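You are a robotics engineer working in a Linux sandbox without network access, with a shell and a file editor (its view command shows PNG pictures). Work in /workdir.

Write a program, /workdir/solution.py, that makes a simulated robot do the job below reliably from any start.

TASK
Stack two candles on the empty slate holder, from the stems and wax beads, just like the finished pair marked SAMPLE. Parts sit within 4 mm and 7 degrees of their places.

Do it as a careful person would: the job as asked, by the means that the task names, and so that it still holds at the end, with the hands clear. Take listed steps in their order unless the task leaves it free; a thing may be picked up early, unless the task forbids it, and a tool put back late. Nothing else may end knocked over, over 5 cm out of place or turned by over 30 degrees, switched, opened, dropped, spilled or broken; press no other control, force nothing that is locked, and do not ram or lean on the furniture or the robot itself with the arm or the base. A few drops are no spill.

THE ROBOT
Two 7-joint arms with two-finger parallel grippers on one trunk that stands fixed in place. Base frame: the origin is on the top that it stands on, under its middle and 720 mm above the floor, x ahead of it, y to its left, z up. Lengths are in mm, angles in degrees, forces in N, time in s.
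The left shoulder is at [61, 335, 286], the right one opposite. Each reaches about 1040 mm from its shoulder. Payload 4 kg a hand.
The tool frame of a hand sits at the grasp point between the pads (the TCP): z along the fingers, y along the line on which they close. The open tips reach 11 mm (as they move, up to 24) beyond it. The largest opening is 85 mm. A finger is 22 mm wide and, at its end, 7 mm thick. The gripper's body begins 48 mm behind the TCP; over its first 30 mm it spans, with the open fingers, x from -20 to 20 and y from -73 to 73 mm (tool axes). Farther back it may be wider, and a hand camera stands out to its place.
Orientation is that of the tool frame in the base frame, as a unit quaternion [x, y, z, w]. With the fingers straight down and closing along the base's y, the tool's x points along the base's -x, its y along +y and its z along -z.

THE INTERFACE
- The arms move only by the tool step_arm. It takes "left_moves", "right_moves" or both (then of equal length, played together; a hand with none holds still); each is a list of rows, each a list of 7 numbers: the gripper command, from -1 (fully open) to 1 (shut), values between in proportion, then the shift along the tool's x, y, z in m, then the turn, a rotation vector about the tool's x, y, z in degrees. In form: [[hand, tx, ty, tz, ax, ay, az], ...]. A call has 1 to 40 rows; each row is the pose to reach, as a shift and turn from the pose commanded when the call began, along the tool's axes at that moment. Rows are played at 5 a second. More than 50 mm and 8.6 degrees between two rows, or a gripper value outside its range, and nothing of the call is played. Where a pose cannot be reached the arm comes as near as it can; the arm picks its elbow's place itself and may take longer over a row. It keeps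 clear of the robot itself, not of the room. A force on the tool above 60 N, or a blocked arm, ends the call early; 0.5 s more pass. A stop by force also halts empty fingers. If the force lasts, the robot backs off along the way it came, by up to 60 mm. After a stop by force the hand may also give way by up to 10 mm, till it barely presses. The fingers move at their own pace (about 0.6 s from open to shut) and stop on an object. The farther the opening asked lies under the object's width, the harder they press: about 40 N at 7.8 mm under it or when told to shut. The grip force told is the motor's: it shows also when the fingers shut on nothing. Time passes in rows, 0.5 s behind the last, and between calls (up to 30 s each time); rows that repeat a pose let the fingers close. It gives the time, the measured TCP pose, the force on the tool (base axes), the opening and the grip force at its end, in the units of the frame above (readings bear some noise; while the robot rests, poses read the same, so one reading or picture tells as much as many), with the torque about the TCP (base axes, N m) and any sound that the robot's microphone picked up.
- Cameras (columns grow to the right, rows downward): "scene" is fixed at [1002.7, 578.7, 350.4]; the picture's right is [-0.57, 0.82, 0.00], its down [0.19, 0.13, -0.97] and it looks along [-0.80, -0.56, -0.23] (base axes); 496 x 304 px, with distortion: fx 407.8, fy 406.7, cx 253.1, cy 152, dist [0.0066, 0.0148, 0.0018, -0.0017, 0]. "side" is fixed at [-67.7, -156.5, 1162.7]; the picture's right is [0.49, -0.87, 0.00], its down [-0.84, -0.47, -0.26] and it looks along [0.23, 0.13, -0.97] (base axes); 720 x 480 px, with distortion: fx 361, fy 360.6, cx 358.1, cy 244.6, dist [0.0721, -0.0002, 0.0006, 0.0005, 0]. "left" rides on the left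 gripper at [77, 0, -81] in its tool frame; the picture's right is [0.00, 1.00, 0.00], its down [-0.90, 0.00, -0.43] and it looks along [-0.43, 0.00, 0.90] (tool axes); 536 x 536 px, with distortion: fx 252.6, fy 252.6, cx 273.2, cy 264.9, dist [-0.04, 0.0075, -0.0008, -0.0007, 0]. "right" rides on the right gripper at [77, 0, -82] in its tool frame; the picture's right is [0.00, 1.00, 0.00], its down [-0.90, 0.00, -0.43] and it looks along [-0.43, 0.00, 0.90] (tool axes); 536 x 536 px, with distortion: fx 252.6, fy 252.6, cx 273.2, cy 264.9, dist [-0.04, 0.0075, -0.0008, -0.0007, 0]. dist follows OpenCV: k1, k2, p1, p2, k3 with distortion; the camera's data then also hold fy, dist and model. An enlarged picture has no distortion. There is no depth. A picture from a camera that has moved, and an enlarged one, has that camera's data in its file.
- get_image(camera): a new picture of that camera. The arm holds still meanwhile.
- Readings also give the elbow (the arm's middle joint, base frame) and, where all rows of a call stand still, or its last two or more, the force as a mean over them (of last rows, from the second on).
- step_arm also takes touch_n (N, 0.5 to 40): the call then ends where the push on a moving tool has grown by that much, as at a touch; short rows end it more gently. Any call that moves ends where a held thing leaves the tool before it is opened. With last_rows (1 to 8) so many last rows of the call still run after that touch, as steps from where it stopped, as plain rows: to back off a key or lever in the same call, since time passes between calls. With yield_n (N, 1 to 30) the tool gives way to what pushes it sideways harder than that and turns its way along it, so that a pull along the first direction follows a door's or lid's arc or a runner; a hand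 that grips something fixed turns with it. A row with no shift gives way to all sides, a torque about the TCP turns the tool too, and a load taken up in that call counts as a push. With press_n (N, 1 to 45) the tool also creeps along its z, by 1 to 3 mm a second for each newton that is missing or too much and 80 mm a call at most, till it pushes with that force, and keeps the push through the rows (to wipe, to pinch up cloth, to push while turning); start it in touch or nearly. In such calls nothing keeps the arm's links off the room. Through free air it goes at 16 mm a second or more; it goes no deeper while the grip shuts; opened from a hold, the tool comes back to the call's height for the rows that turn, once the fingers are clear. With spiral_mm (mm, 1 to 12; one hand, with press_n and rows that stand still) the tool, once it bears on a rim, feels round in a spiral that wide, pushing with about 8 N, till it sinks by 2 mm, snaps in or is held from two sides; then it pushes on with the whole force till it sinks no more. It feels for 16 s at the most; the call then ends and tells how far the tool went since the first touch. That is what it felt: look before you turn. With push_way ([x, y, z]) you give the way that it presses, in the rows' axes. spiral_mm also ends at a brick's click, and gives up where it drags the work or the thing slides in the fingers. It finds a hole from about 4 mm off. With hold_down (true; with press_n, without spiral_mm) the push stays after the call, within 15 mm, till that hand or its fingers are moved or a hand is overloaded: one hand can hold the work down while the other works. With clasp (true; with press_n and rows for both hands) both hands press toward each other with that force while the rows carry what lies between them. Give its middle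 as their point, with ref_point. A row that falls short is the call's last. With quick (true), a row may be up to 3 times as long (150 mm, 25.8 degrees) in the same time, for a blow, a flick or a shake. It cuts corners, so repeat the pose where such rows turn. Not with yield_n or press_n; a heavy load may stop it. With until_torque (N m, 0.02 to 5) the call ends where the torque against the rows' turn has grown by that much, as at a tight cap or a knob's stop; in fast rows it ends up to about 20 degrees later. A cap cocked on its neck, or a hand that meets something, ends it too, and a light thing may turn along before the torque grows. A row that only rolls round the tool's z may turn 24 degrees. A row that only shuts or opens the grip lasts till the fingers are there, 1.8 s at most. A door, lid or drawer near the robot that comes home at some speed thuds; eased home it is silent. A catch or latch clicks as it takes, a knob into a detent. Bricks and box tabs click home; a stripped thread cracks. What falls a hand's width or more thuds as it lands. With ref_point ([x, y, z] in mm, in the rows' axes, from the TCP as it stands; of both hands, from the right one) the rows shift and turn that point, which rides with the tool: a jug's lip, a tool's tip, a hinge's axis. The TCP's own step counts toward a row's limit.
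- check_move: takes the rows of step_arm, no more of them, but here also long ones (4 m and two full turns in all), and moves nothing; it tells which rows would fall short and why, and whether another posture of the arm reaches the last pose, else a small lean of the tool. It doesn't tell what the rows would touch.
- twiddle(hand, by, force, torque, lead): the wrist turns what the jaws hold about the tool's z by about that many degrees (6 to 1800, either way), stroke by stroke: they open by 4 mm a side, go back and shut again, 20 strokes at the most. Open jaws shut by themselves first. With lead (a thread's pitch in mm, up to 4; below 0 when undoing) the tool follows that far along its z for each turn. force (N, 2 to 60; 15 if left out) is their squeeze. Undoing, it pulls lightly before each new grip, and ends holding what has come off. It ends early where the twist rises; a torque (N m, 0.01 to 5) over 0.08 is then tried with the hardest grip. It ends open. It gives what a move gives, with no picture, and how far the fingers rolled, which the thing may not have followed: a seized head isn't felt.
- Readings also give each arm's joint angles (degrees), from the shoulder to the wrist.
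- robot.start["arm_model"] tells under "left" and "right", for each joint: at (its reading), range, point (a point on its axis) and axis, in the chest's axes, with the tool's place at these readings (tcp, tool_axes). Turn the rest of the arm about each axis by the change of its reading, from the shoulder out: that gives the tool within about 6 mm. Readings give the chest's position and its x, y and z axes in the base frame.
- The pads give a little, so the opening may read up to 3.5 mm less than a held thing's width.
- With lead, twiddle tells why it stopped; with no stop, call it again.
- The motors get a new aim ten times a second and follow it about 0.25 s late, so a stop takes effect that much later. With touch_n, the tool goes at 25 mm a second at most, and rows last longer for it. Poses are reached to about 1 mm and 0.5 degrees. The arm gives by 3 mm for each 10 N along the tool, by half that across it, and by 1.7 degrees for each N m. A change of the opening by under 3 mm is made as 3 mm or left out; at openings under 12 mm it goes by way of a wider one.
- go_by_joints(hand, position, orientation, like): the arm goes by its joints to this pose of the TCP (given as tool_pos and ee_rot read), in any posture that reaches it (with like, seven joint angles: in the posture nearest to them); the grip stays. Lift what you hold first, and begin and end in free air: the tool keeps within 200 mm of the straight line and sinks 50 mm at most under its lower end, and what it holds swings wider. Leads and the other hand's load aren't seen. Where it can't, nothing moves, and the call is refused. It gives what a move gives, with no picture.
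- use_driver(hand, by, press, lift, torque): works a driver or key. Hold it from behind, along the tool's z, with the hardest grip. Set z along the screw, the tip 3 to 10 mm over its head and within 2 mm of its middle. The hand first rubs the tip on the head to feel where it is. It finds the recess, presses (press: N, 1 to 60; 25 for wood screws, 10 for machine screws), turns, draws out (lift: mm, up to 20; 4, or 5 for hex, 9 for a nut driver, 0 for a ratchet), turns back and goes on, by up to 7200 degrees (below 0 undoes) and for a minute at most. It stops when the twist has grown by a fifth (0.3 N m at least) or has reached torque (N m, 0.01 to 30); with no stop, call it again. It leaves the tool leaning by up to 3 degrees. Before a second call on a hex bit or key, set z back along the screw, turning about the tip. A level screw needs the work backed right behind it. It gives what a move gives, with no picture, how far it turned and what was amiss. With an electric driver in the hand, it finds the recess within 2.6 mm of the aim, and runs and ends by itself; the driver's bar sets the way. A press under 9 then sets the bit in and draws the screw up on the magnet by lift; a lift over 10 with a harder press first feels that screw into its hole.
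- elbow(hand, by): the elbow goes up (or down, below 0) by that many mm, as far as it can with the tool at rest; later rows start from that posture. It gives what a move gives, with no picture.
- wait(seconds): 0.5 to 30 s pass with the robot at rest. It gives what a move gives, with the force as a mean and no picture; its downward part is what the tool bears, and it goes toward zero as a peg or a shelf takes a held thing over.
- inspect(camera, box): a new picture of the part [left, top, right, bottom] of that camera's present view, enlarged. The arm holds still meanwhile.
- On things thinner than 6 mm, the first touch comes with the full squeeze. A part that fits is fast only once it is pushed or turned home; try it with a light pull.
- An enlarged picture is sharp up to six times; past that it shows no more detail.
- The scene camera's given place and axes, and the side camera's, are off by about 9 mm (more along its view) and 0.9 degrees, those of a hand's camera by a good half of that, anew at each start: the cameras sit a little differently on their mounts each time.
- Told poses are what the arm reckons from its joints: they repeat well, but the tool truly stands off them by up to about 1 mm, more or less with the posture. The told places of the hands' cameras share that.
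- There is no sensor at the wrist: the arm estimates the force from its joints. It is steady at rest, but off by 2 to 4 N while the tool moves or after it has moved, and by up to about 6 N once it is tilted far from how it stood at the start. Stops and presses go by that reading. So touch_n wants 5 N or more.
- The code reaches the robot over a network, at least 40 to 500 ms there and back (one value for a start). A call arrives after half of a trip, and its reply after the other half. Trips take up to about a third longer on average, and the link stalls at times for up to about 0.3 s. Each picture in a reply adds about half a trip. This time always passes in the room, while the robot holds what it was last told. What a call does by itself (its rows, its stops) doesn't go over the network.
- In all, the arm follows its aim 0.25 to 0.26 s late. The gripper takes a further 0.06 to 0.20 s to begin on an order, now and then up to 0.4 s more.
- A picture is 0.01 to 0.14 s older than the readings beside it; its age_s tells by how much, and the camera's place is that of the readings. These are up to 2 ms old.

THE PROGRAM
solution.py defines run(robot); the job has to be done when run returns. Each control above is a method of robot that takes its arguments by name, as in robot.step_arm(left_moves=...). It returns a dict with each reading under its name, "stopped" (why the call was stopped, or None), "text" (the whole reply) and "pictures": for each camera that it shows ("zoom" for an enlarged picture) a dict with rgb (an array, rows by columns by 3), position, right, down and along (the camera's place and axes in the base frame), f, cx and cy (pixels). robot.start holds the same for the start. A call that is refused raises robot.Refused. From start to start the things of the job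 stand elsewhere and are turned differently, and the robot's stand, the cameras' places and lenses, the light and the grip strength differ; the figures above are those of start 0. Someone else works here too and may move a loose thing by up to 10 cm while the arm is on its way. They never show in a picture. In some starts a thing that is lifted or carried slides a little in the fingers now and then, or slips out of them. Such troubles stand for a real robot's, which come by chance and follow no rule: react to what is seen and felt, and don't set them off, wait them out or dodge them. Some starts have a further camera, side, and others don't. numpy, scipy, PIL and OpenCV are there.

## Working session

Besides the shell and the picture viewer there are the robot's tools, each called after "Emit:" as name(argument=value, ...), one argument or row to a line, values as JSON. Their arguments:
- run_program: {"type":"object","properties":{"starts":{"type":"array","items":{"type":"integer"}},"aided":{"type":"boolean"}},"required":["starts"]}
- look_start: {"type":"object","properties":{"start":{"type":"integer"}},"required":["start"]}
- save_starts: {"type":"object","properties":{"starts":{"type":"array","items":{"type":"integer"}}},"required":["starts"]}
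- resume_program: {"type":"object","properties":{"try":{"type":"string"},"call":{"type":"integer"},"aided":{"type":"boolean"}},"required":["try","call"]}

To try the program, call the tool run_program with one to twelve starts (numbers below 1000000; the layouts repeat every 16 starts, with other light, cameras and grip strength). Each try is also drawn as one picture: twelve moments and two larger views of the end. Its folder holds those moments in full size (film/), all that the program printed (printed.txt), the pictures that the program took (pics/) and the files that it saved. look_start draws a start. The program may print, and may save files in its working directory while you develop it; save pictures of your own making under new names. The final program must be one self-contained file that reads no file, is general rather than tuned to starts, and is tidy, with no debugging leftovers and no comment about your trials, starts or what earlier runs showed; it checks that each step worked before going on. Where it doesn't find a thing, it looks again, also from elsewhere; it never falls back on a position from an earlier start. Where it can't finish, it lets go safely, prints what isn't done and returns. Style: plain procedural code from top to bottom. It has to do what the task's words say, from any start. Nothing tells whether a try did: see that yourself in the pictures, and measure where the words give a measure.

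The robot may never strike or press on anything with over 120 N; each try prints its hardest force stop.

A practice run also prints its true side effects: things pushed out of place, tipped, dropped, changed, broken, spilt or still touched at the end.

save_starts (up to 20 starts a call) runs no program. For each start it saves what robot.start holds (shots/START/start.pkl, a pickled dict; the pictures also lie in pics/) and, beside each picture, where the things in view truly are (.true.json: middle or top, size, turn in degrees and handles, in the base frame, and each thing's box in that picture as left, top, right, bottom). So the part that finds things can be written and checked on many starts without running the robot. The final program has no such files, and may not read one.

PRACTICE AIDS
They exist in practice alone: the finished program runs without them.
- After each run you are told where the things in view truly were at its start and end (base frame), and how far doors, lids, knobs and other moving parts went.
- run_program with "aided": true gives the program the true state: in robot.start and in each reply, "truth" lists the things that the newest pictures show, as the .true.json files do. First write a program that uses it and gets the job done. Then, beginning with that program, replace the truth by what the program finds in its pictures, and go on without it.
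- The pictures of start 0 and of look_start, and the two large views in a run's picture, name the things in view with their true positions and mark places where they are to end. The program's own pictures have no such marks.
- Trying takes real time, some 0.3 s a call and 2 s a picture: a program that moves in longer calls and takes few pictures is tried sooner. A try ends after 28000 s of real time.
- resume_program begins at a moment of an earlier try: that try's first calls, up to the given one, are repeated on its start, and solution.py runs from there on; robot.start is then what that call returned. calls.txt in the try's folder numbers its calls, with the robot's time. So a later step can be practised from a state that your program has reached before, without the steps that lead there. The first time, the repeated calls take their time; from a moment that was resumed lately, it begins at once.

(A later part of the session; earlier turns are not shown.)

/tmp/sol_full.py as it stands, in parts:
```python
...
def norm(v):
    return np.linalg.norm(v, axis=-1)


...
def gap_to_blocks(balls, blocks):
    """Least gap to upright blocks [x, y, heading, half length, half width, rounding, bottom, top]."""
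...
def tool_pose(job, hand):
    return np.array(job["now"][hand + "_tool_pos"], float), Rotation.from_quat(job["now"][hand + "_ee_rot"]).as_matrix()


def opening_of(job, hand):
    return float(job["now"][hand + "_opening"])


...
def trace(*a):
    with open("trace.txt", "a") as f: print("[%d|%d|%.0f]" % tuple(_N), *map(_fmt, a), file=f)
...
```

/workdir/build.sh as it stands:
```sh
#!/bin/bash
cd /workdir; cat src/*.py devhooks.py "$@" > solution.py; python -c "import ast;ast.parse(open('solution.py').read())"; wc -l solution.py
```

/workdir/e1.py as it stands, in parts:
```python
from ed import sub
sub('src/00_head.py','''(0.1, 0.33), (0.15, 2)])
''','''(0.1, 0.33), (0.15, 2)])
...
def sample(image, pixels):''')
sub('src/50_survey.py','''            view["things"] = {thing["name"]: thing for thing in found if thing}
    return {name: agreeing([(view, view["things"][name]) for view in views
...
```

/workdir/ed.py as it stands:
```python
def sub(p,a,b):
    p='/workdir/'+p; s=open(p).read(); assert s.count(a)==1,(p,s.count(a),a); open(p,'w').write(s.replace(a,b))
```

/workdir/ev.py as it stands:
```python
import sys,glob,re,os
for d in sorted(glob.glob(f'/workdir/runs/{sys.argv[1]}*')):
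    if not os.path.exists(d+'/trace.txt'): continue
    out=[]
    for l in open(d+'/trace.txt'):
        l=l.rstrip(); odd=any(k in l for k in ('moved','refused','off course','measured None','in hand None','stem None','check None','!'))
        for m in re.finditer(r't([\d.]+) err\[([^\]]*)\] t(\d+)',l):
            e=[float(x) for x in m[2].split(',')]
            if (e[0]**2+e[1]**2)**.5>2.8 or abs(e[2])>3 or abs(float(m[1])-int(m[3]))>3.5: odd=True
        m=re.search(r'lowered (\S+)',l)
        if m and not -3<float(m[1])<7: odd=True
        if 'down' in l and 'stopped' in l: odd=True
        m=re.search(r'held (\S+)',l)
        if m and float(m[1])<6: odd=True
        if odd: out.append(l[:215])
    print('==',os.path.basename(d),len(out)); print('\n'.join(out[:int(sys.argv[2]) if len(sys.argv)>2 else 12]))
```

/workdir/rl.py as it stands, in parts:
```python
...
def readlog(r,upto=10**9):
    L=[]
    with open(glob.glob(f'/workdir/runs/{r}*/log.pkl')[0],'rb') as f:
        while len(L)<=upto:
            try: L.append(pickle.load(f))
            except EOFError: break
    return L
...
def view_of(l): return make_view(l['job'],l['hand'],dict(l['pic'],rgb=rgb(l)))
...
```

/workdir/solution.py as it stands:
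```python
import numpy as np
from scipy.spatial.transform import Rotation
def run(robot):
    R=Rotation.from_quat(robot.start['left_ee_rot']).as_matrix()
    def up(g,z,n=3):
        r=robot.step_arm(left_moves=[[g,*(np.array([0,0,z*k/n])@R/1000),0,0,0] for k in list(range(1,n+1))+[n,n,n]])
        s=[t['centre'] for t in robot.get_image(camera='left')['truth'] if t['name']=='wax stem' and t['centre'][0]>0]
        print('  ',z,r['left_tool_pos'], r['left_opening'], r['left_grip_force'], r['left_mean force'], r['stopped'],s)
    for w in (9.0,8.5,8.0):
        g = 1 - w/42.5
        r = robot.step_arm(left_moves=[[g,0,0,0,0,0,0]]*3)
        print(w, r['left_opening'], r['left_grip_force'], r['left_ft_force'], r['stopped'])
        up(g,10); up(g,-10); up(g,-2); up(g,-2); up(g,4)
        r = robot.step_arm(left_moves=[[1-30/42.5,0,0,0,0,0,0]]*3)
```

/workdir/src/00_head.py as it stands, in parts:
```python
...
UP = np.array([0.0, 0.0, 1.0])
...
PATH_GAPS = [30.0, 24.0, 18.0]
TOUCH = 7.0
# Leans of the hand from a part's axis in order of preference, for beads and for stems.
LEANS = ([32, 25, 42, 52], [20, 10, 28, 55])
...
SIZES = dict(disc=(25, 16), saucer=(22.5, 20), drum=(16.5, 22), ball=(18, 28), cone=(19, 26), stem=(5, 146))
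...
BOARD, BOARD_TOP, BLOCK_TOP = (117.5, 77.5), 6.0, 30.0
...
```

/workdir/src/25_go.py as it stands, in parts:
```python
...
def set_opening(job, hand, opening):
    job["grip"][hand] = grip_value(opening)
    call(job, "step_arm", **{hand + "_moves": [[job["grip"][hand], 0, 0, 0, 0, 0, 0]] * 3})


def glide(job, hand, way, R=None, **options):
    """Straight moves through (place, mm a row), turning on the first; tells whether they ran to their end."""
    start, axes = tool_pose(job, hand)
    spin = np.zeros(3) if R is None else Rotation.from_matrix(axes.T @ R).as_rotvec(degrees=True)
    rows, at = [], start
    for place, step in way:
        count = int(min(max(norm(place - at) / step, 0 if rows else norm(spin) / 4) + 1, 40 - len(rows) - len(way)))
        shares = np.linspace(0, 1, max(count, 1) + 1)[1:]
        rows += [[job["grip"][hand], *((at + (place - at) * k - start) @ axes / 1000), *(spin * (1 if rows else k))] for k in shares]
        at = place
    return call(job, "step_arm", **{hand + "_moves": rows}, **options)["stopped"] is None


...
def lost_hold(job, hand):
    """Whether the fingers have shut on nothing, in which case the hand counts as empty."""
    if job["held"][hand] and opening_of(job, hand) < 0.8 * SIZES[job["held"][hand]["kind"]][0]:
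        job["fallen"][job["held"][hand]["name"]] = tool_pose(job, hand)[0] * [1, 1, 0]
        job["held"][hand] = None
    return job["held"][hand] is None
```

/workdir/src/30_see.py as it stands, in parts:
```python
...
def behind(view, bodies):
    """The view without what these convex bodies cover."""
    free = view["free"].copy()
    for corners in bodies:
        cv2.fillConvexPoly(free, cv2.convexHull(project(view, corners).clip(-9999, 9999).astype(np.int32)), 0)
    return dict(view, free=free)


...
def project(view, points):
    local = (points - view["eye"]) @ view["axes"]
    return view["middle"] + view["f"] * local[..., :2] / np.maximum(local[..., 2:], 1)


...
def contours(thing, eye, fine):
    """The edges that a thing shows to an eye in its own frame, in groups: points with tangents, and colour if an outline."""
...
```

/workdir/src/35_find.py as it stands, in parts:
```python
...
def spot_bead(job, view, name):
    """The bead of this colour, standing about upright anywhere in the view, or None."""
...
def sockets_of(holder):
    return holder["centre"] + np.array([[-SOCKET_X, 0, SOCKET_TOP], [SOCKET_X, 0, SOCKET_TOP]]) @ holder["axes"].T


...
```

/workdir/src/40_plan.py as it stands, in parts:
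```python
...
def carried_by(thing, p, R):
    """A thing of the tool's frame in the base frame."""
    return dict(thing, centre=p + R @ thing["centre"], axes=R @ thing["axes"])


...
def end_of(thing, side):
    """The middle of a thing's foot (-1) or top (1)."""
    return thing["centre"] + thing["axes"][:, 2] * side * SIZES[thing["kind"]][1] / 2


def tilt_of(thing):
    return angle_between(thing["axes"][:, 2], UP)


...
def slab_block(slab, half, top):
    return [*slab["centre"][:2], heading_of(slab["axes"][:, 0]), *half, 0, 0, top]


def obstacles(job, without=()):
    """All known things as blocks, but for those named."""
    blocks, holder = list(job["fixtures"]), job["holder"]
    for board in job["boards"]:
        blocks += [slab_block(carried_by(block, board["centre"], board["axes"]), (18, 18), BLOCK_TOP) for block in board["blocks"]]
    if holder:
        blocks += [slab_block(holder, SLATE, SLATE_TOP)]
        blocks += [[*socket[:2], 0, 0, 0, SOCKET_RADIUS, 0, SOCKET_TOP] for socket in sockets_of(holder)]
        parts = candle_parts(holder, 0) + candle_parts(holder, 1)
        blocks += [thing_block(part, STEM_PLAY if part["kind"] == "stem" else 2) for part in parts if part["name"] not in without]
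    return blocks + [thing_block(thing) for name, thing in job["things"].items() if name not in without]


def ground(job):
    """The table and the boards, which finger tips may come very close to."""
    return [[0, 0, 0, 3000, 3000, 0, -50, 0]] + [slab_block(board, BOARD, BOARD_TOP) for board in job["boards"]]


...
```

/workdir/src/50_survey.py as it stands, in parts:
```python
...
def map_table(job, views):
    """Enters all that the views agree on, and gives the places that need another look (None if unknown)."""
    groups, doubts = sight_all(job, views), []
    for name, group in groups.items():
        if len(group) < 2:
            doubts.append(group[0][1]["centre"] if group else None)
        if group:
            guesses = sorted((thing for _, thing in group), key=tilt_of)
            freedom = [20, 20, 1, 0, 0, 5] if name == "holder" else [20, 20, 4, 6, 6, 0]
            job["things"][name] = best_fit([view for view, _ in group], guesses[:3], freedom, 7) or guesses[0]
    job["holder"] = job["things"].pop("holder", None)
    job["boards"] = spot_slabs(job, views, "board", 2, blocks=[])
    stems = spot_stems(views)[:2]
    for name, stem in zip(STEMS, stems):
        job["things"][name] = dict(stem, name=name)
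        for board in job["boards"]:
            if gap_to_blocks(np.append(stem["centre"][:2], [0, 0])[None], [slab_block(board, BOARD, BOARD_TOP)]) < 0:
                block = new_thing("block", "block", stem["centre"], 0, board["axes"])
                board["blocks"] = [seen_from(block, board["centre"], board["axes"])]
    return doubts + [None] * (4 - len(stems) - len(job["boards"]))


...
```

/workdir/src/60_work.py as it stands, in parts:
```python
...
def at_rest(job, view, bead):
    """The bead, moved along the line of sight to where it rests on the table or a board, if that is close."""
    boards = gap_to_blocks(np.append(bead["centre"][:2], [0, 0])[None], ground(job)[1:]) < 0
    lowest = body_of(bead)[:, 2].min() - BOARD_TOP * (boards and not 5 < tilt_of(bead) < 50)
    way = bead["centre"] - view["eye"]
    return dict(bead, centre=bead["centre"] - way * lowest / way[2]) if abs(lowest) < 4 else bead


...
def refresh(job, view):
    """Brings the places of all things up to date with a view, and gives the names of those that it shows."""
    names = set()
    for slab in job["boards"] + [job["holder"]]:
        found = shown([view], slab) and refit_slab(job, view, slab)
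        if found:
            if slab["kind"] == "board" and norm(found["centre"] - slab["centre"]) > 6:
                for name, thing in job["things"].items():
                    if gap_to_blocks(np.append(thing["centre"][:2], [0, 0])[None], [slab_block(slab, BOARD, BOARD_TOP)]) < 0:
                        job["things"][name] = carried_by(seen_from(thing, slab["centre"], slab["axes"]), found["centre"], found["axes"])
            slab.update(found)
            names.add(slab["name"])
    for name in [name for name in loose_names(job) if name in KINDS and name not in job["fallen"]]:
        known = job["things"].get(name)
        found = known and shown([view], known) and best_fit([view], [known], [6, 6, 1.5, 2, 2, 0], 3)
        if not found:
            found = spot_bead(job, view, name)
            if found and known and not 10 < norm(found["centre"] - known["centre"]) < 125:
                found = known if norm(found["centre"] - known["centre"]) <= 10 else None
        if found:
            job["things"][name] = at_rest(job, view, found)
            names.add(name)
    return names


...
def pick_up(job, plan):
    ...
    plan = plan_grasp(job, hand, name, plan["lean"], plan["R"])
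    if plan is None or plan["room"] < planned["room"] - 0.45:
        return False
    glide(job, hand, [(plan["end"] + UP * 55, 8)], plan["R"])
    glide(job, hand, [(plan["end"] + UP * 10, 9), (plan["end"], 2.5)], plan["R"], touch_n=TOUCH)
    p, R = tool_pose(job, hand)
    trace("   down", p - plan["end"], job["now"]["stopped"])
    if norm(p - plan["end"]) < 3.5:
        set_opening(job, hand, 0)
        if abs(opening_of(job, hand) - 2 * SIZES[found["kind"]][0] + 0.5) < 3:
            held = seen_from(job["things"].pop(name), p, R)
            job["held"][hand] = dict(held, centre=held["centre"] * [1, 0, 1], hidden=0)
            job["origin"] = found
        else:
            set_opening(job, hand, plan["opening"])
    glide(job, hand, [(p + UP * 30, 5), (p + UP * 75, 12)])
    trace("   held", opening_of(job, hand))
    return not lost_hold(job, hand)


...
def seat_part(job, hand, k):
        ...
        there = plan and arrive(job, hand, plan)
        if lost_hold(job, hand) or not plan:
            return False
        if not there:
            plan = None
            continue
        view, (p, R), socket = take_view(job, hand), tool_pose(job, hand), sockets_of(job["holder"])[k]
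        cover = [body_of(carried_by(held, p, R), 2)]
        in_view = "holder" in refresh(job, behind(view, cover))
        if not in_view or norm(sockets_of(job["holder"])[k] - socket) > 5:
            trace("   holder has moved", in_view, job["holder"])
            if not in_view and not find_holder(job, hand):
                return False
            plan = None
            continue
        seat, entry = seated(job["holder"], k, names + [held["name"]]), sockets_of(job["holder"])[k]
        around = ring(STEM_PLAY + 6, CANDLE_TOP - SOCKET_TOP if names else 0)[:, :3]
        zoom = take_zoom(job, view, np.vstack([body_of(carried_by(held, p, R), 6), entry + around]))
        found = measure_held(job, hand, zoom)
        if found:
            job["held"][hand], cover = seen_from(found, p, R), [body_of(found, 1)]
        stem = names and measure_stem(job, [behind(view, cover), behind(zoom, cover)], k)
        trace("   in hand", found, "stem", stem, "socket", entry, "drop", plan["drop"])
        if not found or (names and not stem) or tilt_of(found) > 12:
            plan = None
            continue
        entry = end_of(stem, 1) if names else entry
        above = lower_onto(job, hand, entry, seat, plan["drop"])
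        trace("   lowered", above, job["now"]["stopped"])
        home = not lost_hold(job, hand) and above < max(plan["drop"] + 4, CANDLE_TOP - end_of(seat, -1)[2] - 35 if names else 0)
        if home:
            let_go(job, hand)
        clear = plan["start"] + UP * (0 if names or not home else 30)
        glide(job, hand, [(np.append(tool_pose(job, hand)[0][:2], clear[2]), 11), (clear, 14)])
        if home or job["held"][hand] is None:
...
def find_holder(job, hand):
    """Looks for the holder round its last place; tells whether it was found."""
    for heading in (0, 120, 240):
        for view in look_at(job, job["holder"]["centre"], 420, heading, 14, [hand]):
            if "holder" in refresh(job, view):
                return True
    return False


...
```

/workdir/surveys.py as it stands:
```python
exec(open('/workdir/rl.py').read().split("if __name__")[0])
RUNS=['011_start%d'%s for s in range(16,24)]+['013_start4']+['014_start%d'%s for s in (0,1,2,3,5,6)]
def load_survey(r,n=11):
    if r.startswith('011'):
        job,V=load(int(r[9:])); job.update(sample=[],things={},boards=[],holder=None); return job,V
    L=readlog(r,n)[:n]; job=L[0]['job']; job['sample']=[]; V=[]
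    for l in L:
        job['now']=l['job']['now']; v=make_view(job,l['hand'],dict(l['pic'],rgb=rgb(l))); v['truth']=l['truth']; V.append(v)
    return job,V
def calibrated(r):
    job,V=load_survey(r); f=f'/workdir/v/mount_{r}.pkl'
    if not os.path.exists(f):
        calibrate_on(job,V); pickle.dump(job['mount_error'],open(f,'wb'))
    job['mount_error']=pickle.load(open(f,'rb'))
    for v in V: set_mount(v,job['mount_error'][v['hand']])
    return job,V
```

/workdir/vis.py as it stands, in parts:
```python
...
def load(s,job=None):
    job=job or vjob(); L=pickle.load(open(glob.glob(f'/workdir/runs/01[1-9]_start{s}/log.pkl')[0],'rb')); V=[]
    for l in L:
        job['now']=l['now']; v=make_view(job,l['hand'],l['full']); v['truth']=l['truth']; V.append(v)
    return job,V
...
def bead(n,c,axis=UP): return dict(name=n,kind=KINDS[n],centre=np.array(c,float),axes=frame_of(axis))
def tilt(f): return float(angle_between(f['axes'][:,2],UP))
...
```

```bash
cd /workdir && cat > e2.py <<'E'
from ed import sub
sub('src/00_head.py','TOUCH = 7.0\n','TOUCH, FIRM_GRIP, SLACK_GRIP = 7.0, 4.5, 2.0\n')
sub('src/40_plan.py','''def obstacles(job, without=()):''','''def over_board(board, place):
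    return (abs((place[:2] - board["centre"][:2]) @ board["axes"][:2, :2]) < BOARD).all()


def obstacles(job, without=()):''')
sub('src/50_survey.py','''gap_to_blocks(np.append(stem["centre"][:2], [0, 0])[None], [slab_block(board, BOARD, BOARD_TOP)]) < 0''','over_board(board, stem["centre"])')
sub('src/60_work.py','''gap_to_blocks(np.append(bead["centre"][:2], [0, 0])[None], ground(job)[1:]) < 0''','any(over_board(board, bead["centre"]) for board in job["boards"])')
sub('src/60_work.py','''gap_to_blocks(np.append(thing["centre"][:2], [0, 0])[None], [slab_block(slab, BOARD, BOARD_TOP)]) < 0''','over_board(slab, thing["centre"])')
sub('src/60_work.py','''        if not found:
            found = spot_bead(job, view, name)
            if found and known and not 10 < norm(found["centre"] - known["centre"]) < 125:
                found = known if norm(found["centre"] - known["centre"]) <= 10 else None
        if found:
            job["things"][name] = at_rest(job, view, found)
            names.add(name)
''','''        found = found or spot_bead(job, view, name)
        if found and (not known or 7 < norm(found["centre"] - known["centre"]) < 125):
            job["things"][name] = at_rest(job, view, found)
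''')
sub('src/60_work.py','''    """Brings the places of all things up to date with a view, and gives the names of those that it shows."""
    names = set()
''','''    """Brings the places of all things up to date with a view; tells whether it shows the holder."""
    holder_shown = False
''')
sub('src/60_work.py','''            names.add(slab["name"])
''','''            holder_shown = slab["kind"] == "holder"
''')
sub('src/60_work.py','''            job["things"][name] = at_rest(job, view, found)
    return names
''','''            job["things"][name] = at_rest(job, view, found)
    return holder_shown
''')
sub('src/60_work.py','if "holder" in refresh(job, view):','if refresh(job, view):')
sub('src/25_go.py','''def glide(job''','''def grip_force(job, hand):
    return float(job["now"][hand + "_grip_force"])


def squeeze(job, hand, width):
    """Closes the fingers on a part of about this width only till they hold it, since wax cracks; tells whether they do."""
    for under in (1.5, 1.9, 2.3, 2.8, 3.4) if width < 15 else (4.0, 7.0):
        set_opening(job, hand, width - under)
        if grip_force(job, hand) > FIRM_GRIP:
            return abs(opening_of(job, hand) - width + 0.5) < 3
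    return False


def glide(job''')
sub('src/25_go.py','''    """Whether the fingers have shut on nothing, in which case the hand counts as empty."""
    if job["held"][hand] and opening_of(job, hand) < 0.8 * SIZES[job["held"][hand]["kind"]][0]:
''','''    """Whether the grip has gone slack and finds nothing on closing further, in which case the hand counts as empty."""
    if job["held"][hand] and grip_force(job, hand) < SLACK_GRIP and not squeeze(job, hand, opening_of(job, hand)):
        trace("! lost", job["held"][hand]["name"], tool_pose(job, hand)[0], job["now"]["stopped"])
''')
sub('src/60_work.py','''        set_opening(job, hand, 0)
        if abs(opening_of(job, hand) - 2 * SIZES[found["kind"]][0] + 0.5) < 3:
''','''        if squeeze(job, hand, 2 * SIZES[found["kind"]][0]):
''')
sub('src/60_work.py','trace("   held", opening_of(job, hand))','trace("   held", opening_of(job, hand), "force", grip_force(job, hand), "asked", (1 - job["grip"][hand]) * 42.5)')
sub('src/60_work.py','''        in_view = "holder" in refresh(job, behind(view, cover))
        if not in_view or norm(sockets_of(job["holder"])[k] - socket) > 5:
            trace("   holder has moved", in_view, job["holder"])
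            if not in_view and not find_holder(job, hand):
                return False
            plan = None
            continue
''','''        in_view = refresh(job, behind(view, cover))
        if norm(sockets_of(job["holder"])[k] - socket) > 5:
            trace("   holder has moved", in_view, job["holder"])
            plan = None
            continue
''')
sub('src/60_work.py','''        trace("   in hand", found, "stem", stem, "socket", entry, "drop", plan["drop"])
        if not found or (names and not stem) or tilt_of(found) > 12:
            plan = None
            continue
''','''        trace("   in hand", found, "stem", stem, "socket", entry, in_view, "drop", plan["drop"])
        if not (stem if names else in_view) and not find_holder(job, hand):
            return False
        if not (found and (stem if names else in_view)) or tilt_of(found) > 12:
            plan = None
            continue
''')
E
python e2.py && cat > t2.py <<'E'
exec(open('surveys.py').read())
ims=[]
for r,i in [('014_start2',14),('014_start2',80),('014_start3',32),('014_start5',49),('014_start5',43),('014_start0',14),('014_start0',19),('014_start1',42),('014_start1',47),('014_start6',45),('013_start4',14),('013_start4',19)]:
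    L=readlog(r,i); l=L[i]; job=l['job']; job['mount_error']=pickle.load(open(f'v/mount_{r}.pkl','rb')); v=view_of(l); hand=l['hand']
    if not job['held'][hand] or l['name']!='inspect': print(r,i,'skip'); continue
    p,R=tool_pose(job,hand); g=carried_by(job['held'][hand],p,R)
    v=dict(v,free=np.ones_like(v['free']))
    f=fit([v],g,[1.5,1.5,2,2,2,0],3,(p-g['centre'])@g['axes'][:,2])
    t=[t for t in L[i-1]['truth'] if t['name']=='wax stem' and t['centre'][2]>100][0]
    print(r,i,'guess',(g['centre']-t['centre'])@R,'fit',(f['centre']-t['centre'])@R,'foot',(end_of(f,-1)-t['centre']+UP*73),round(tilt(f),1),t['tilt'],[round(float(f[k]),2) for k in('seen','outer','inner','colour')])
    im=bgr(v).copy()
    for th,c in ((f,(255,0,255)),):
      for e,colour in contours(th,(v['eye']-th['centre'])@th['axes'],True):
        for q in project(v,th['centre']+e[:,:3]@th['axes'].T): cv2.circle(im,(q*16).astype(int),14,c,-1,cv2.LINE_AA,4)
    ims.append(im[120:,200:340])
cv2.imwrite('v/a.png',np.hstack(ims))
E
python t2.py
```

```text
014_start2 14 guess [-0.19  1.06  1.09] fit [-4.52  1.84  3.57] foot [ 2.48  4.05 -4.87] 0.9 0 [1.0, 0.41, 0.23, 0.84]
014_start2 80 guess [0.39 0.01 0.63] fit [-5.86  0.22  1.95] foot [ 8.86 -2.92 -3.69] 3.5 0 [1.0, 0.44, 0.46, 0.9]
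014_start3 32 guess [-0.68  0.3   0.06] fit [-0.9   0.52  1.67] foot [-0.81 -0.26 -1.87] 1.0 1 [1.0, 0.73, 0.92, 0.88]
014_start5 49 guess [-2.22 -1.03 -1.16] fit [-5.7  -0.76 -1.1 ] foot [ 8.9   1.76 -0.8 ] 2.7 1 [1.0, 0.41, 0.65, 0.88]
014_start5 43 guess [-3.57 -0.38 -1.11] fit [-5.03 -0.68  0.82] foot [ 4.71 -1.51 -2.5 ] 0.4 0 [1.0, 0.42, 0.31, 0.9]
014_start0 14 guess [-0.94  0.01 -0.14] fit [-1.04  1.52  2.04] foot [-1.87  0.62 -2.27] 0.9 0 [1.0, 0.51, 0.69, 0.92]
014_start0 19 guess [-1.59 -0.47 -0.43] fit [-3.39  0.43  2.28] foot [ 0.78  0.66 -3.29] 1.1 1 [1.0, 0.61, 0.88, 0.99]
014_start1 42 guess [-2.27  0.05 -0.71] fit [-2.24  0.56  0.05] foot [ 1.16 -0.32 -0.79] 0.9 0 [1.0, 0.7, 0.65, 1.0]
014_start1 47 skip
014_start6 45 guess [-7.45 -0.36 -1.88] fit [-5.61  1.25 -2.24] foot [-3.08  0.15  0.27] 3.0 1 [0.96, 0.43, 0.15, 0.85]
013_start4 14 guess [-0.6   0.35 -0.32] fit [-1.79  0.85  1.17] foot [ 1.29  1.29 -1.7 ] 0.6 1 [1.0, 0.74, 0.92, 0.98]
013_start4 19 guess [-2.77  0.51 -0.88] fit [-2.23  0.74  0.89] foot [-0.78  0.9  -1.6 ] 0.6 0 [1.0, 0.78, 0.96, 1.0]
```

View /workdir/v/a.png

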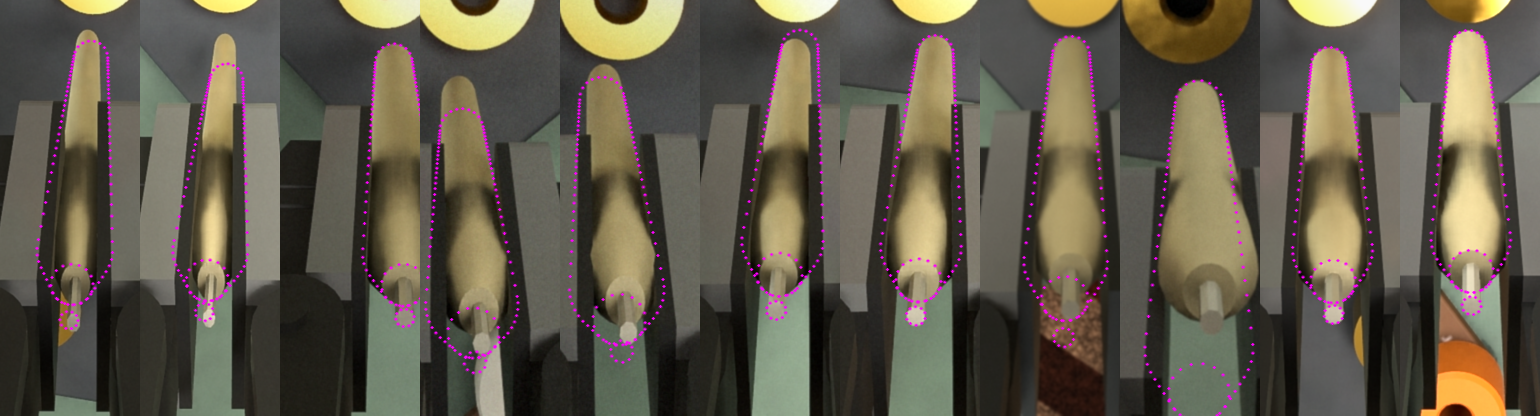

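```bash
cd /workdir && sed -i 's/for under in (1.5, 1.9, 2.3, 2.8, 3.4) if/for under in (1.2, 1.5, 1.8, 2.2, 2.6, 3.2) if/' src/25_go.py && python - <<'E'
from ed import sub
sub('src/25_go.py','''        set_opening(job, hand, width - under)
''','''        set_opening(job, hand, width - under)
        trace("      squeeze", under, opening_of(job, hand), grip_force(job, hand))
''')
E
./build.sh
```

```text
1631 solution.py
```

Emit:
run_program(
  starts=[0,1,2,3,5,6],
  aided=true,
)

```text
start 0: the program ran to its end; ended at 747 s after 318 calls; force stops 0; side effects: none; picture: runs/018_start0/film.png
truly, at the start (base frame, mm): slate holder middle [121.0, -109.0, 17.0], turned -163.0 degrees; wax stem middle [-180.0, -304.0, 79.0], turned 135.0 degrees; wax stem middle [304.0, 180.0, 79.0], turned 135.0 degrees; blue wax bead middle [430.0, 199.0, 8.0], turned -72.0 degrees; pink wax bead middle [-165.0, -430.0, 14.0], turned -139.0 degrees; yellow wax bead middle [-89.0, -167.0, 16.0], turned -162.0 degrees; green wax bead middle [118.0, 114.0, 11.0], turned 31.0 degrees; red wax bead middle [-37.0, -388.0, 13.0], turned 37.0 degrees; purple wax bead middle [-139.0, -334.0, 16.0], turned 138.0 degrees; orange wax bead middle [211.0, 218.0, 11.0], turned -169.0 degrees; white wax bead middle [239.0, 109.0, 14.0], turned 54.0 degrees; teal wax bead middle [-243.0, -296.0, 14.0], turned 50.0 degrees; brown wax bead middle [318.0, 30.0, 19.0], turned -109.0 degrees; right bead board middle [276.0, 92.0, 15.0], turned 45.0 degrees
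truly, at the end (base frame, mm): slate holder middle [121.0, -109.0, 17.0], turned -163.0 degrees; wax stem middle [176.0, -93.0, 89.0], turned 55.0 degrees; wax stem middle [65.0, -127.0, 89.0], turned 128.0 degrees; blue wax bead middle [66.0, -127.0, 42.0], turned -110.0 degrees; pink wax bead middle [65.0, -127.0, 64.0], turned 135.0 degrees; yellow wax bead middle [65.0, -127.0, 88.0], turned -172.0 degrees; green wax bead middle [65.0, -127.0, 109.0], turned 69.0 degrees; red wax bead middle [65.0, -127.0, 133.0], turned 153.0 degrees; purple wax bead middle [177.0, -92.0, 44.0], turned 135.0 degrees; orange wax bead middle [177.0, -93.0, 65.0], turned 108.0 degrees; white wax bead middle [176.0, -93.0, 84.0], turned 10.0 degrees; teal wax bead middle [175.0, -93.0, 106.0], turned 0.0 degrees; brown wax bead middle [175.0, -94.0, 133.0], turned -102.0 degrees
The sample shows, from the bottom up: [['blue', 'pink', 'yellow', 'green', 'red'], ['purple', 'orange', 'white', 'teal', 'brown']]
Both candles are stacked.
TRUTH n 12 worst off 2.4 tilt 1 z [42, 44, 64, 65, 84, 88, 89, 89, 106, 109, 133, 133]

start 1: the program ran to its end; ended at 821 s after 322 calls; force stops 0; side effects: none; picture: runs/018_start1/film.png
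truly, at the start (base frame, mm): slate holder middle [117.0, -155.0, 17.0], turned -11.0 degrees; wax stem middle [-180.0, -304.0, 79.0], turned 135.0 degrees; wax stem middle [304.0, 180.0, 79.0], turned 135.0 degrees; blue wax bead middle [441.0, 171.0, 8.0], turned -65.0 degrees; pink wax bead middle [-91.0, -475.0, 14.0], turned 125.0 degrees; yellow wax bead middle [-94.0, -170.0, 16.0], turned -98.0 degrees; green wax bead middle [118.0, 31.0, 11.0], turned 98.0 degrees; red wax bead middle [-156.0, -355.0, 19.0], turned -132.0 degrees; purple wax bead middle [-18.0, -238.0, 16.0], turned -51.0 degrees; orange wax bead middle [223.0, 218.0, 11.0], turned -96.0 degrees; white wax bead middle [252.0, -49.0, 13.0], turned -175.0 degrees; teal wax bead middle [-140.0, -226.0, 20.0], turned 16.0 degrees; brown wax bead middle [305.0, 62.0, 19.0], turned 135.0 degrees; right bead board middle [276.0, 92.0, 15.0], turned 45.0 degrees
truly, at the end (base frame, mm): slate holder middle [116.0, -155.0, 17.0], turned -11.0 degrees; wax stem middle [59.0, -144.0, 89.0], turned 78.0 degrees; wax stem middle [174.0, -166.0, 89.0], turned 150.0 degrees; blue wax bead middle [59.0, -145.0, 42.0], turned 70.0 degrees; pink wax bead middle [59.0, -145.0, 64.0], turned -130.0 degrees; yellow wax bead middle [59.0, -145.0, 88.0], turned -76.0 degrees; green wax bead middle [59.0, -145.0, 109.0], turned 110.0 degrees; red wax bead middle [60.0, -144.0, 133.0], turned 115.0 degrees; purple wax bead middle [173.0, -167.0, 44.0], turned 140.0 degrees; orange wax bead middle [174.0, -166.0, 65.0], turned -30.0 degrees; white wax bead middle [174.0, -166.0, 84.0], turned 169.0 degrees; teal wax bead middle [173.0, -167.0, 106.0], turned 9.0 degrees; brown wax bead middle [174.0, -167.0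, 133.0], turned 173.0 degrees
The sample shows, from the bottom up: [['purple', 'orange', 'white', 'teal', 'brown'], ['blue', 'pink', 'yellow', 'green', 'red']]
Both candles are stacked.
TRUTH n 12 worst off 1.4 tilt 0 z [42, 44, 64, 65, 84, 88, 89, 89, 106, 109, 133, 133]

start 2: the program ran to its end; ended at 794 s after 310 calls; force stops 0; side effects: stack stem broken; picture: runs/018_start2/film.png
truly, at the start (base frame, mm): slate holder middle [131.0, -136.0, 17.0], turned 18.0 degrees; wax stem middle [-180.0, -304.0, 79.0], turned 135.0 degrees; wax stem middle [304.0, 180.0, 79.0], turned 135.0 degrees; blue wax bead middle [399.0, 216.0, 8.0], turned 28.0 degrees; pink wax bead middle [-177.0, -421.0, 14.0], turned -31.0 degrees; yellow wax bead middle [-67.0, -161.0, 16.0], turned -172.0 degrees; green wax bead middle [194.0, 117.0, 17.0], turned -50.0 degrees; red wax bead middle [-55.0, -367.0, 16.0], turned -71.0 degrees; purple wax bead middle [-12.0, -264.0, 16.0], turned -50.0 degrees; orange wax bead middle [217.0, 182.0, 11.0], turned 100.0 degrees; white wax bead middle [241.0, 26.0, 14.0], turned 132.0 degrees; teal wax bead middle [-248.0, -225.0, 14.0], turned -162.0 degrees; brown wax bead middle [339.0, 29.0, 17.0], turned -171.0 degrees; right bead board middle [276.0, 92.0, 15.0], turned 45.0 degrees
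truly, at the end (base frame, mm): slate holder middle [131.0, -140.0, 17.0], turned 16.0 degrees; wax stem middle [187.0, -124.0, 89.0], turned 62.0 degrees; wax stem middle [75.0, -155.0, 89.0], turned 145.0 degrees; blue wax bead middle [75.0, -156.0, 42.0], turned 5.0 degrees; pink wax bead middle [75.0, -156.0, 64.0], turned -113.0 degrees; yellow wax bead middle [76.0, -155.0, 88.0], turned -156.0 degrees; green wax bead middle [75.0, -155.0, 109.0], turned 26.0 degrees; red wax bead middle [74.0, -155.0, 133.0], turned 65.0 degrees; purple wax bead middle [187.0, -125.0, 44.0], turned -80.0 degrees; orange wax bead middle [187.0, -125.0, 65.0], turned 156.0 degrees; white wax bead middle [187.0, -124.0, 84.0], turned 169.0 degrees; teal wax bead middle [186.0, -124.0, 106.0], turned -177.0 degrees; brown wax bead middle [187.0, -125.0, 133.0], turned -136.0 degrees
The sample shows, from the bottom up: [['blue', 'pink', 'yellow', 'green', 'red'], ['purple', 'orange', 'white', 'teal', 'brown']]
Both candles are stacked.
TRUTH n 12 worst off 1.6 tilt 0 z [42, 44, 64, 65, 84, 88, 89, 89, 106, 109, 133, 133]

start 3: the program ran to its end; ended at 708 s after 300 calls; force stops 0; side effects: none; picture: runs/018_start3/film.png
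truly, at the start (base frame, mm): slate holder middle [91.0, -90.0, 17.0], turned 61.0 degrees; wax stem middle [-180.0, -304.0, 79.0], turned 135.0 degrees; wax stem middle [304.0, 180.0, 79.0], turned 135.0 degrees; blue wax bead middle [457.0, 105.0, 8.0], turned 9.0 degrees; pink wax bead middle [-45.0, -360.0, 16.0], turned 140.0 degrees; yellow wax bead middle [-69.0, -161.0, 16.0], turned -43.0 degrees; green wax bead middle [170.0, 174.0, 11.0], turned -145.0 degrees; red wax bead middle [-134.0, -471.0, 13.0], turned -25.0 degrees; purple wax bead middle [12.0, -230.0, 16.0], turned 98.0 degrees; orange wax bead middle [214.0, 130.0, 17.0], turned 167.0 degrees; white wax bead middle [287.0, -20.0, 12.0], turned -15.0 degrees; teal wax bead middle [-163.0, -182.0, 14.0], turned 100.0 degrees; brown wax bead middle [255.0, 71.0, 19.0], turned -141.0 degrees; right bead board middle [276.0, 92.0, 15.0], turned 45.0 degrees
truly, at the end (base frame, mm): slate holder middle [91.0, -90.0, 17.0], turned 61.0 degrees; wax stem middle [119.0, -40.0, 89.0], turned 56.0 degrees; wax stem middle [63.0, -141.0, 89.0], turned 136.0 degrees; blue wax bead middle [63.0, -142.0, 42.0], turned -26.0 degrees; pink wax bead middle [63.0, -141.0, 64.0], turned -63.0 degrees; yellow wax bead middle [63.0, -140.0, 88.0], turned -50.0 degrees; green wax bead middle [63.0, -141.0, 109.0], turned -77.0 degrees; red wax bead middle [62.0, -142.0, 133.0], turned -130.0 degrees; purple wax bead middle [119.0, -40.0, 44.0], turned -92.0 degrees; orange wax bead middle [119.0, -41.0, 65.0], turned -155.0 degrees; white wax bead middle [118.0, -40.0, 84.0], turned -53.0 degrees; teal wax bead middle [119.0, -41.0, 106.0], turned 48.0 degrees; brown wax bead middle [119.0, -40.0, 133.0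], turned -121.0 degrees
The sample shows, from the bottom up: [['blue', 'pink', 'yellow', 'green', 'red'], ['purple', 'orange', 'white', 'teal', 'brown']]
Both candles are stacked.
TRUTH n 12 worst off 1.7 tilt 0 z [42, 44, 64, 65, 84, 88, 89, 89, 106, 109, 133, 133]

start 5: the program ran to its end; ended at 3183 s after 1051 calls; force stops 0; side effects: none; picture: runs/018_start5/film.png
truly, at the start (base frame, mm): slate holder middle [104.0, -115.0, 17.0], turned 49.0 degrees; wax stem middle [-180.0, -304.0, 79.0], turned 135.0 degrees; wax stem middle [307.0, 177.0, 79.0], turned 140.0 degrees; blue wax bead middle [355.0, 159.0, 14.0], turned -37.0 degrees; pink wax bead middle [-62.0, -409.0, 14.0], turned -71.0 degrees; yellow wax bead middle [-75.0, -221.0, 16.0], turned -175.0 degrees; green wax bead middle [112.0, 97.0, 11.0], turned 108.0 degrees; red wax bead middle [-158.0, -373.0, 19.0], turned -35.0 degrees; purple wax bead middle [-56.0, -136.0, 14.0], turned 37.0 degrees; orange wax bead middle [154.0, 148.0, 11.0], turned 161.0 degrees; white wax bead middle [247.0, -26.0, 14.0], turned 110.0 degrees; teal wax bead middle [-223.0, -197.0, 14.0], turned 27.0 degrees; brown wax bead middle [302.0, 38.0, 19.0], turned -41.0 degrees; right bead board middle [287.0, 87.0, 15.0], turned 50.0 degrees
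truly, at the end (base frame, mm): slate holder middle [104.0, -115.0, 17.0], turned 49.0 degrees; wax stem middle [205.0, -121.0, 5.0], turned 123.0 degrees; wax stem middle [65.0, -159.0, 89.0], turned 147.0 degrees; blue wax bead middle [65.0, -159.0, 42.0], turned -36.0 degrees; pink wax bead middle [66.0, -159.0, 64.0], turned 41.0 degrees; yellow wax bead middle [65.0, -160.0, 88.0], turned 155.0 degrees; green wax bead middle [65.0, -159.0, 109.0], turned 158.0 degrees; red wax bead middle [65.0, -159.0, 133.0], turned 139.0 degrees; purple wax bead middle [-57.0, -135.0, 14.0], turned 31.0 degrees; orange wax bead middle [154.0, 148.0, 11.0], turned 161.0 degrees; white wax bead middle [247.0, -25.0, 14.0], turned 110.0 degrees; teal wax bead middle [-223.0, -197.0, 14.0], turned 27.0 degrees; brown wax bead middle [302.0, 39.0, 19.0], turned -41.0 degrees
The sample shows, from the bottom up: [['blue', 'pink', 'yellow', 'green', 'red'], ['purple', 'orange', 'white', 'teal', 'brown']]
Not done, these parts are not seated: second stem, white, purple, orange, teal, brown
TRUTH n 12 worst off 291.5 tilt 90 z [5, 11, 14, 14, 14, 19, 42, 64, 88, 89, 109, 133]

start 6: the program ran to its end; ended at 760 s after 316 calls; force stops 0; side effects: none; picture: runs/018_start6/film.png
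truly, at the start (base frame, mm): slate holder middle [132.0, -136.0, 17.0], turned 36.0 degrees; wax stem middle [-180.0, -304.0, 79.0], turned 135.0 degrees; wax stem middle [295.0, 166.0, 79.0], turned 136.0 degrees; blue wax bead middle [417.0, 199.0, 8.0], turned 177.0 degrees; pink wax bead middle [-127.0, -478.0, 14.0], turned 97.0 degrees; yellow wax bead middle [-69.0, -214.0, 16.0], turned -83.0 degrees; green wax bead middle [146.0, 54.0, 17.0], turned 20.0 degrees; red wax bead middle [-102.0, -418.0, 16.0], turned -133.0 degrees; purple wax bead middle [-4.0, -247.0, 16.0], turned 135.0 degrees; orange wax bead middle [187.0, 160.0, 11.0], turned -75.0 degrees; white wax bead middle [258.0, -43.0, 14.0], turned 66.0 degrees; teal wax bead middle [-273.0, -316.0, 14.0], turned 113.0 degrees; brown wax bead middle [287.0, 79.0, 19.0], turned -87.0 degrees; right bead board middle [269.0, 78.0, 15.0], turned 46.0 degrees
truly, at the end (base frame, mm): slate holder middle [132.0, -136.0, 17.0], turned 36.0 degrees; wax stem middle [85.0, -171.0, 89.0], turned 97.0 degrees; wax stem middle [179.0, -103.0, 89.0], turned -84.0 degrees; blue wax bead middle [86.0, -171.0, 42.0], turned 78.0 degrees; pink wax bead middle [84.0, -171.0, 64.0], turned 8.0 degrees; yellow wax bead middle [85.0, -172.0, 88.0], turned 97.0 degrees; green wax bead middle [84.0, -172.0, 109.0], turned 72.0 degrees; red wax bead middle [85.0, -171.0, 133.0], turned 123.0 degrees; purple wax bead middle [180.0, -102.0, 44.0], turned 105.0 degrees; orange wax bead middle [180.0, -102.0, 65.0], turned -128.0 degrees; white wax bead middle [180.0, -102.0, 84.0], turned 59.0 degrees; teal wax bead middle [179.0, -103.0, 106.0], turned 44.0 degrees; brown wax bead middle [179.0, -104.0, 133.0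], turned -72.0 degrees
The sample shows, from the bottom up: [['blue', 'pink', 'yellow', 'green', 'red'], ['purple', 'orange', 'white', 'teal', 'brown']]
Both candles are stacked.
TRUTH n 12 worst off 2.2 tilt 1 z [42, 44, 64, 65, 84, 88, 89, 89, 106, 109, 133, 133]
```

```bash
cd /workdir && cp solution.py good_v2.py; for s in 0 1 2 3 5 6; do echo "== $s"; grep -E "squeeze" runs/018_start$s/trace.txt | awk '{printf "%s:%s/%s ", $3,$4,$5}'; echo; done; python ev.py 018 14
```

```text
== 0
1.2:9.9/4.1 1.5:9.9/4.7 1.2:9.6/1.8 1.5:9.6/1.9 1.8:9.6/21.7 4.0:49.9/19.5 4.0:35.1/17.4 4.0:43.7/19.3 4.0:32.5/18.6 4.0:37.7/18.5 4.0:43.9/19.5 4.0:32.8/18.7 4.0:48.4/18.7 4.0:35.1/17.2 4.0:37.7/18.9 
== 1
1.2:10.1/3.4 1.5:10.1/2.7 1.8:10.1/3.1 2.2:10.1/3.2 2.6:10.1/5.8 1.2:9.8/2.5 1.5:9.8/2.0 1.8:9.8/12.6 4.0:44.9/21.2 4.0:32.8/20.4 4.0:49.5/21.2 4.0:34.7/19.6 4.0:37.4/21.0 4.0:48.4/3.9 7.0:48.4/20.4 4.0:35.1/19.8 4.0:44.5/5.7 4.0:32.0/20.5 4.0:37.1/6.5 
== 2
1.2:8.8/43.0 1.2:8.8/26.6 1.2:9.7/2.9 1.5:9.7/2.6 1.8:9.7/7.3 4.0:50.0/16.9 4.0:35.1/19.8 4.0:44.4/17.0 4.0:32.8/17.7 4.0:37.2/17.3 4.0:44.8/16.4 4.0:32.8/17.7 4.0:49.6/16.6 4.0:35.1/21.0 4.0:37.7/17.0 
== 3
1.2:10.0/1.8 1.5:10.0/1.2 1.8:10.0/4.2 2.2:10.0/4.9 1.2:9.6/1.3 1.5:9.6/1.4 1.8:9.6/14.0 4.0:50.0/19.4 4.0:35.2/17.5 4.0:44.4/19.2 4.0:32.8/19.2 4.0:36.8/19.1 4.0:44.4/18.3 4.0:32.8/19.3 4.0:48.4/18.8 4.0:35.2/17.9 4.0:37.2/18.7 
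== 5
1.2:10.0/3.9 1.5:10.0/3.6 1.8:10.0/4.2 2.2:10.0/3.5 2.6:10.0/8.9 1.2:9.6/4.3 1.5:9.6/4.3 1.8:9.6/3.6 2.2:9.6/3.6 2.6:9.2/19.3 1.2:7.6/0.0 1.5:7.6/0.1 1.8:7.6/0.1 2.2:7.6/0.0 2.6:5.2/0.2 3.2:5.2/0.0 4.0:48.4/20.2 4.0:35.2/18.8 4.0:44.8/16.8 4.0:32.0/20.8 4.0:38.0/20.7 4.0:30.0/0.0 7.0:26.8/0.2 4.0:38.0/19.8 
== 6
1.2:9.9/1.2 1.5:9.9/1.2 1.8:9.9/12.5 1.2:9.6/1.7 1.5:9.6/1.2 1.8:9.6/12.7 4.0:48.4/18.1 4.0:35.1/18.2 4.0:44.4/18.0 4.0:32.8/18.5 4.0:37.7/18.1 4.0:44.7/18.3 4.0:33.1/18.3 4.0:49.6/18.6 4.0:35.1/17.8 4.0:38.0/17.8 
== 018_start0 1
[68|18|200] second stem left 20 room 1.00 measured None
== 018_start1 3
[60|14|201]    holder has moved True <[115.5, -154.4, 0.0] t0.0 1.00/0.85/0.80/0.79>
[144|35|400]    holder has moved True <[115.8, -154.3, 0.0] t0.0 0.53/0.97/0.92/0.81>
[228|54|599] pink has moved
== 018_start2 5
[57|15|201]    in hand <[99.7, -142.9, 127.1] t5.1 err[2.7, 2.1, -1.9] t4 1.00/0.59/0.38/0.89> stem [] socket [73.8, -154.4, 34.0] True drop 0.0
[59|15|207]    lowered 15.9 stopped in row 11 (left hand): the force on the tool changed by as much as was asked; the commanded pose now l
[63|17|210]    in hand <[98.7, -143.5, 123.4] t2.8 err[1.7, 2.5, -5.6] t4 1.00/0.63/0.31/0.99> stem [] socket [73.8, -154.4, 34.0] True drop 0.0
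[118|29|336] pink has moved
[208|49|566] off course None [154.0, -2.0, 44.0, 138.0, -20.0, 39.0, -116.0] [66.9, 1.0, -42.9, 135.8, -20.2, 39.5, -115.5]
== 018_start3 1
[124|29|329]    holder has moved True <[91.0, -91.3, 0.0] t0.0 0.67/0.84/0.80/0.55>
== 018_start5 2
[86|18|230] ! lost second stem [121.6, -91.9, 209.4] None
[821|177|2477] ! lost red [-58.1, -488.4, 99.9] None
== 018_start6 3
[115|28|324] pink left 32 room 1.00 measured <[-129.6, -476.6, 14.0] t0.2 err[-2.6, 1.4, 0.0] t0 1.00/1.00/0.85/0.99>
[184|43|483] red left 32 room 1.00 measured <[-104.7, -417.2, 15.8] t10.3 err[-2.7, 0.8, -0.2] t11 1.00/1.00/0.96/1.00>
[307|70|741]    in hand <[231.9, -85.3, 188.0] t0.1 err[0.9, 2.7, -1.0] t0 0.81/0.98/1.00/0.71> stem <[180.4, -99.7, 89.0] t1.3 err[1.4, 2.3, -0.0] t0 1.00/0.94/0.38/0.99> socket [179.0, -101.0, 34.0] True drop 0.0
```

```bash
cd /workdir && grep -v squeeze runs/018_start2/trace.txt | cut -c1-230 | head -16; echo; grep -v squeeze runs/018_start5/trace.txt | cut -c1-230 | head -22
```

```text
[48|13|183] first stem left 20 room 1.00 measured <[303.3, 180.0, 79.0] t0.3 err[-0.7, -0.0, -0.0] t0 1.00/0.83/0.88/1.00>
[50|13|190]    down [-1.0, 0.4, 0.1] None
[52|13|193]    held 8.8 force 1.9 asked 8.8
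[57|15|201]    in hand <[99.7, -142.9, 127.1] t5.1 err[2.7, 2.1, -1.9] t4 1.00/0.59/0.38/0.89> stem [] socket [73.8, -154.4, 34.0] True drop 0.0
[59|15|207]    lowered 15.9 stopped in row 11 (left hand): the force on the tool changed by as much as was asked; the commanded pose now l
[63|17|210]    in hand <[98.7, -143.5, 123.4] t2.8 err[1.7, 2.5, -5.6] t4 1.00/0.63/0.31/0.99> stem [] socket [73.8, -154.4, 34.0] True drop 0.0
[65|17|218]    lowered -2.7 None
[68|18|222]    check <[73.7, -154.1, 89.0] t1.3 err[-1.3, 0.9, -0.0] t0 1.00/0.89/0.89/1.00>
[73|20|230] second stem left 20 room 1.00 measured <[-180.0, -302.3, 78.7] t0.4 err[0.0, 1.7, -0.3] t0 1.00/0.88/0.85/1.00>
[75|20|236]    down [0.3, -0.0, 0.2] None
[79|20|244]    held 9.7 force 7.0 asked 8.2
[85|22|256]    in hand <[202.2, -138.8, 127.1] t0.3 err[0.2, 0.2, -0.9] t0 1.00/0.83/0.92/1.00> stem [] socket [185.9, -123.6, 34.0] True drop 0.0
[87|22|264]    lowered -2.1 None
[90|23|268]    check <[185.3, -124.0, 89.0] t1.1 err[-0.7, 1.0, -0.0] t0 1.00/0.91/0.91/1.00>
[96|25|277] blue left 32 room 1.00 measured <[398.1, 216.2, 8.0] t0.0 err[-0.9, 0.2, 0.0] t0 1.00/0.82/0.95/1.00>
[98|25|284]    down [-0.2, -0.3, 0.8] None

[48|13|166] first stem left 20 room 1.00 measured <[307.5, 177.2, 79.5] t0.3 err[0.5, 0.2, 0.5] t0 1.00/0.77/0.96/1.00>
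[50|13|171]    down [0.6, 0.2, -0.6] None
[56|13|180]    held 10.0 force 9.0 asked 7.4
[60|15|185]    in hand <[85.4, -146.2, 127.6] t0.2 err[-0.6, 0.8, -0.4] t0 1.00/0.89/0.96/0.96> stem [] socket [65.4, -158.7, 34.0] True drop 0.0
[62|15|191]    lowered -0.9 None
[65|16|195]    check <[64.9, -158.2, 89.0] t1.0 err[-1.1, -0.2, -0.0] t0 1.00/0.88/0.88/0.98>
[70|18|201] second stem left 20 room 1.00 measured <[-179.9, -303.3, 79.0] t0.2 err[0.1, 0.7, 0.0] t0 1.00/0.56/0.88/1.00>
[72|18|207]    down [0.1, -0.1, 0.0] None
[78|18|216]    held 9.2 force 19.3 asked 7.4
[86|18|230] ! lost second stem [121.6, -91.9, 209.4] None
[211|45|624] blue left 32 room 1.00 measured <[355.0, 159.6, 14.2] t0.4 err[-0.0, 0.6, 0.2] t0 1.00/0.90/0.98/1.00>
[213|45|630]    down [0.7, 0.2, 0.1] None
[215|45|634]    held 48.4 force 20.2 asked 46.0
[219|47|638]    in hand <[121.2, -147.2, 182.4] t0.4 err[0.2, 0.8, -0.6] t0 0.72/0.98/0.88/1.00> stem <[64.6, -158.0, 89.0] t0.4 err[-1.4, 0.0, 0.0] t0 1.00/0.86/0.54/1.00> socket [64.7, -158.6, 34.0] True drop 0.0
[221|47|649]    lowered -0.2 None
[224|48|655]    check <[64.6, -158.6, 41.7] t0.5 err[-0.4, 0.4, -0.3] t0 1.00/0.94/0.68/0.83>
[330|72|989] pink right 32 room 1.00 measured <[-61.6, -409.2, 14.0] t0.1 err[0.4, -0.2, 0.0] t0 1.00/1.00/0.99/1.00>
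[332|72|994]    down [0.1, -0.5, 0.0] None
[334|72|998]    held 35.2 force 18.7 asked 32.0
[339|74|1016]    in hand <[117.0, -138.6, 189.6] t0.2 err[-0.0, 0.4, -0.4] t0 0.65/1.00/1.00/0.98> stem <[65.4, -158.8, 89.0] t0.8 err[0.4, 0.2, -0.0] t0 1.00/0.97/0.31/0.97> socket [65.7, -159.2, 34.0] True drop 0.0
[341|74|1027]    lowered 0.0 None
[344|75|1032]    check <[66.2, -159.5, 64.0] t0.5 err[0.2, -0.5, -0.0] t0 1.00/0.99/0.75/0.80>
```

```bash
cd /workdir
head -3 runs/013_start4/trace.txt | cut -c1-150; cat > solution.py <<'E'
import numpy as np
def run(robot):
    def go(ws):
        return robot.step_arm(right_moves=[[1-w/42.5,0,0,0,0,0,0] for w in ws])
    ways=dict(A=(30,[8.8]*3),B=(30,[8.8]),C=(14,[8.8]),D=(30,[8.0]),E=(14,[8.0]),F=(12.5,[8.0]),G=(20,[8.0]),H=(14,[7.3]))
    out={k:[] for k in ways}
    for n in range(14):
        for k,(w0,ws) in ways.items():
            go([30]); r0=go([w0]); r=go(ws)
            out[k].append('%.1f/%.0f'%(r['right_opening'],r['right_grip_force']))
            if n==0: print(k,r['time_s']-r0['time_s'],r0['right_opening'])
    for k in ways: print(k,ways[k],*out[k])
    go([30])
E
```

```text
head: cannot open 'runs/013_start4/trace.txt' for reading: No such file or directory
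```

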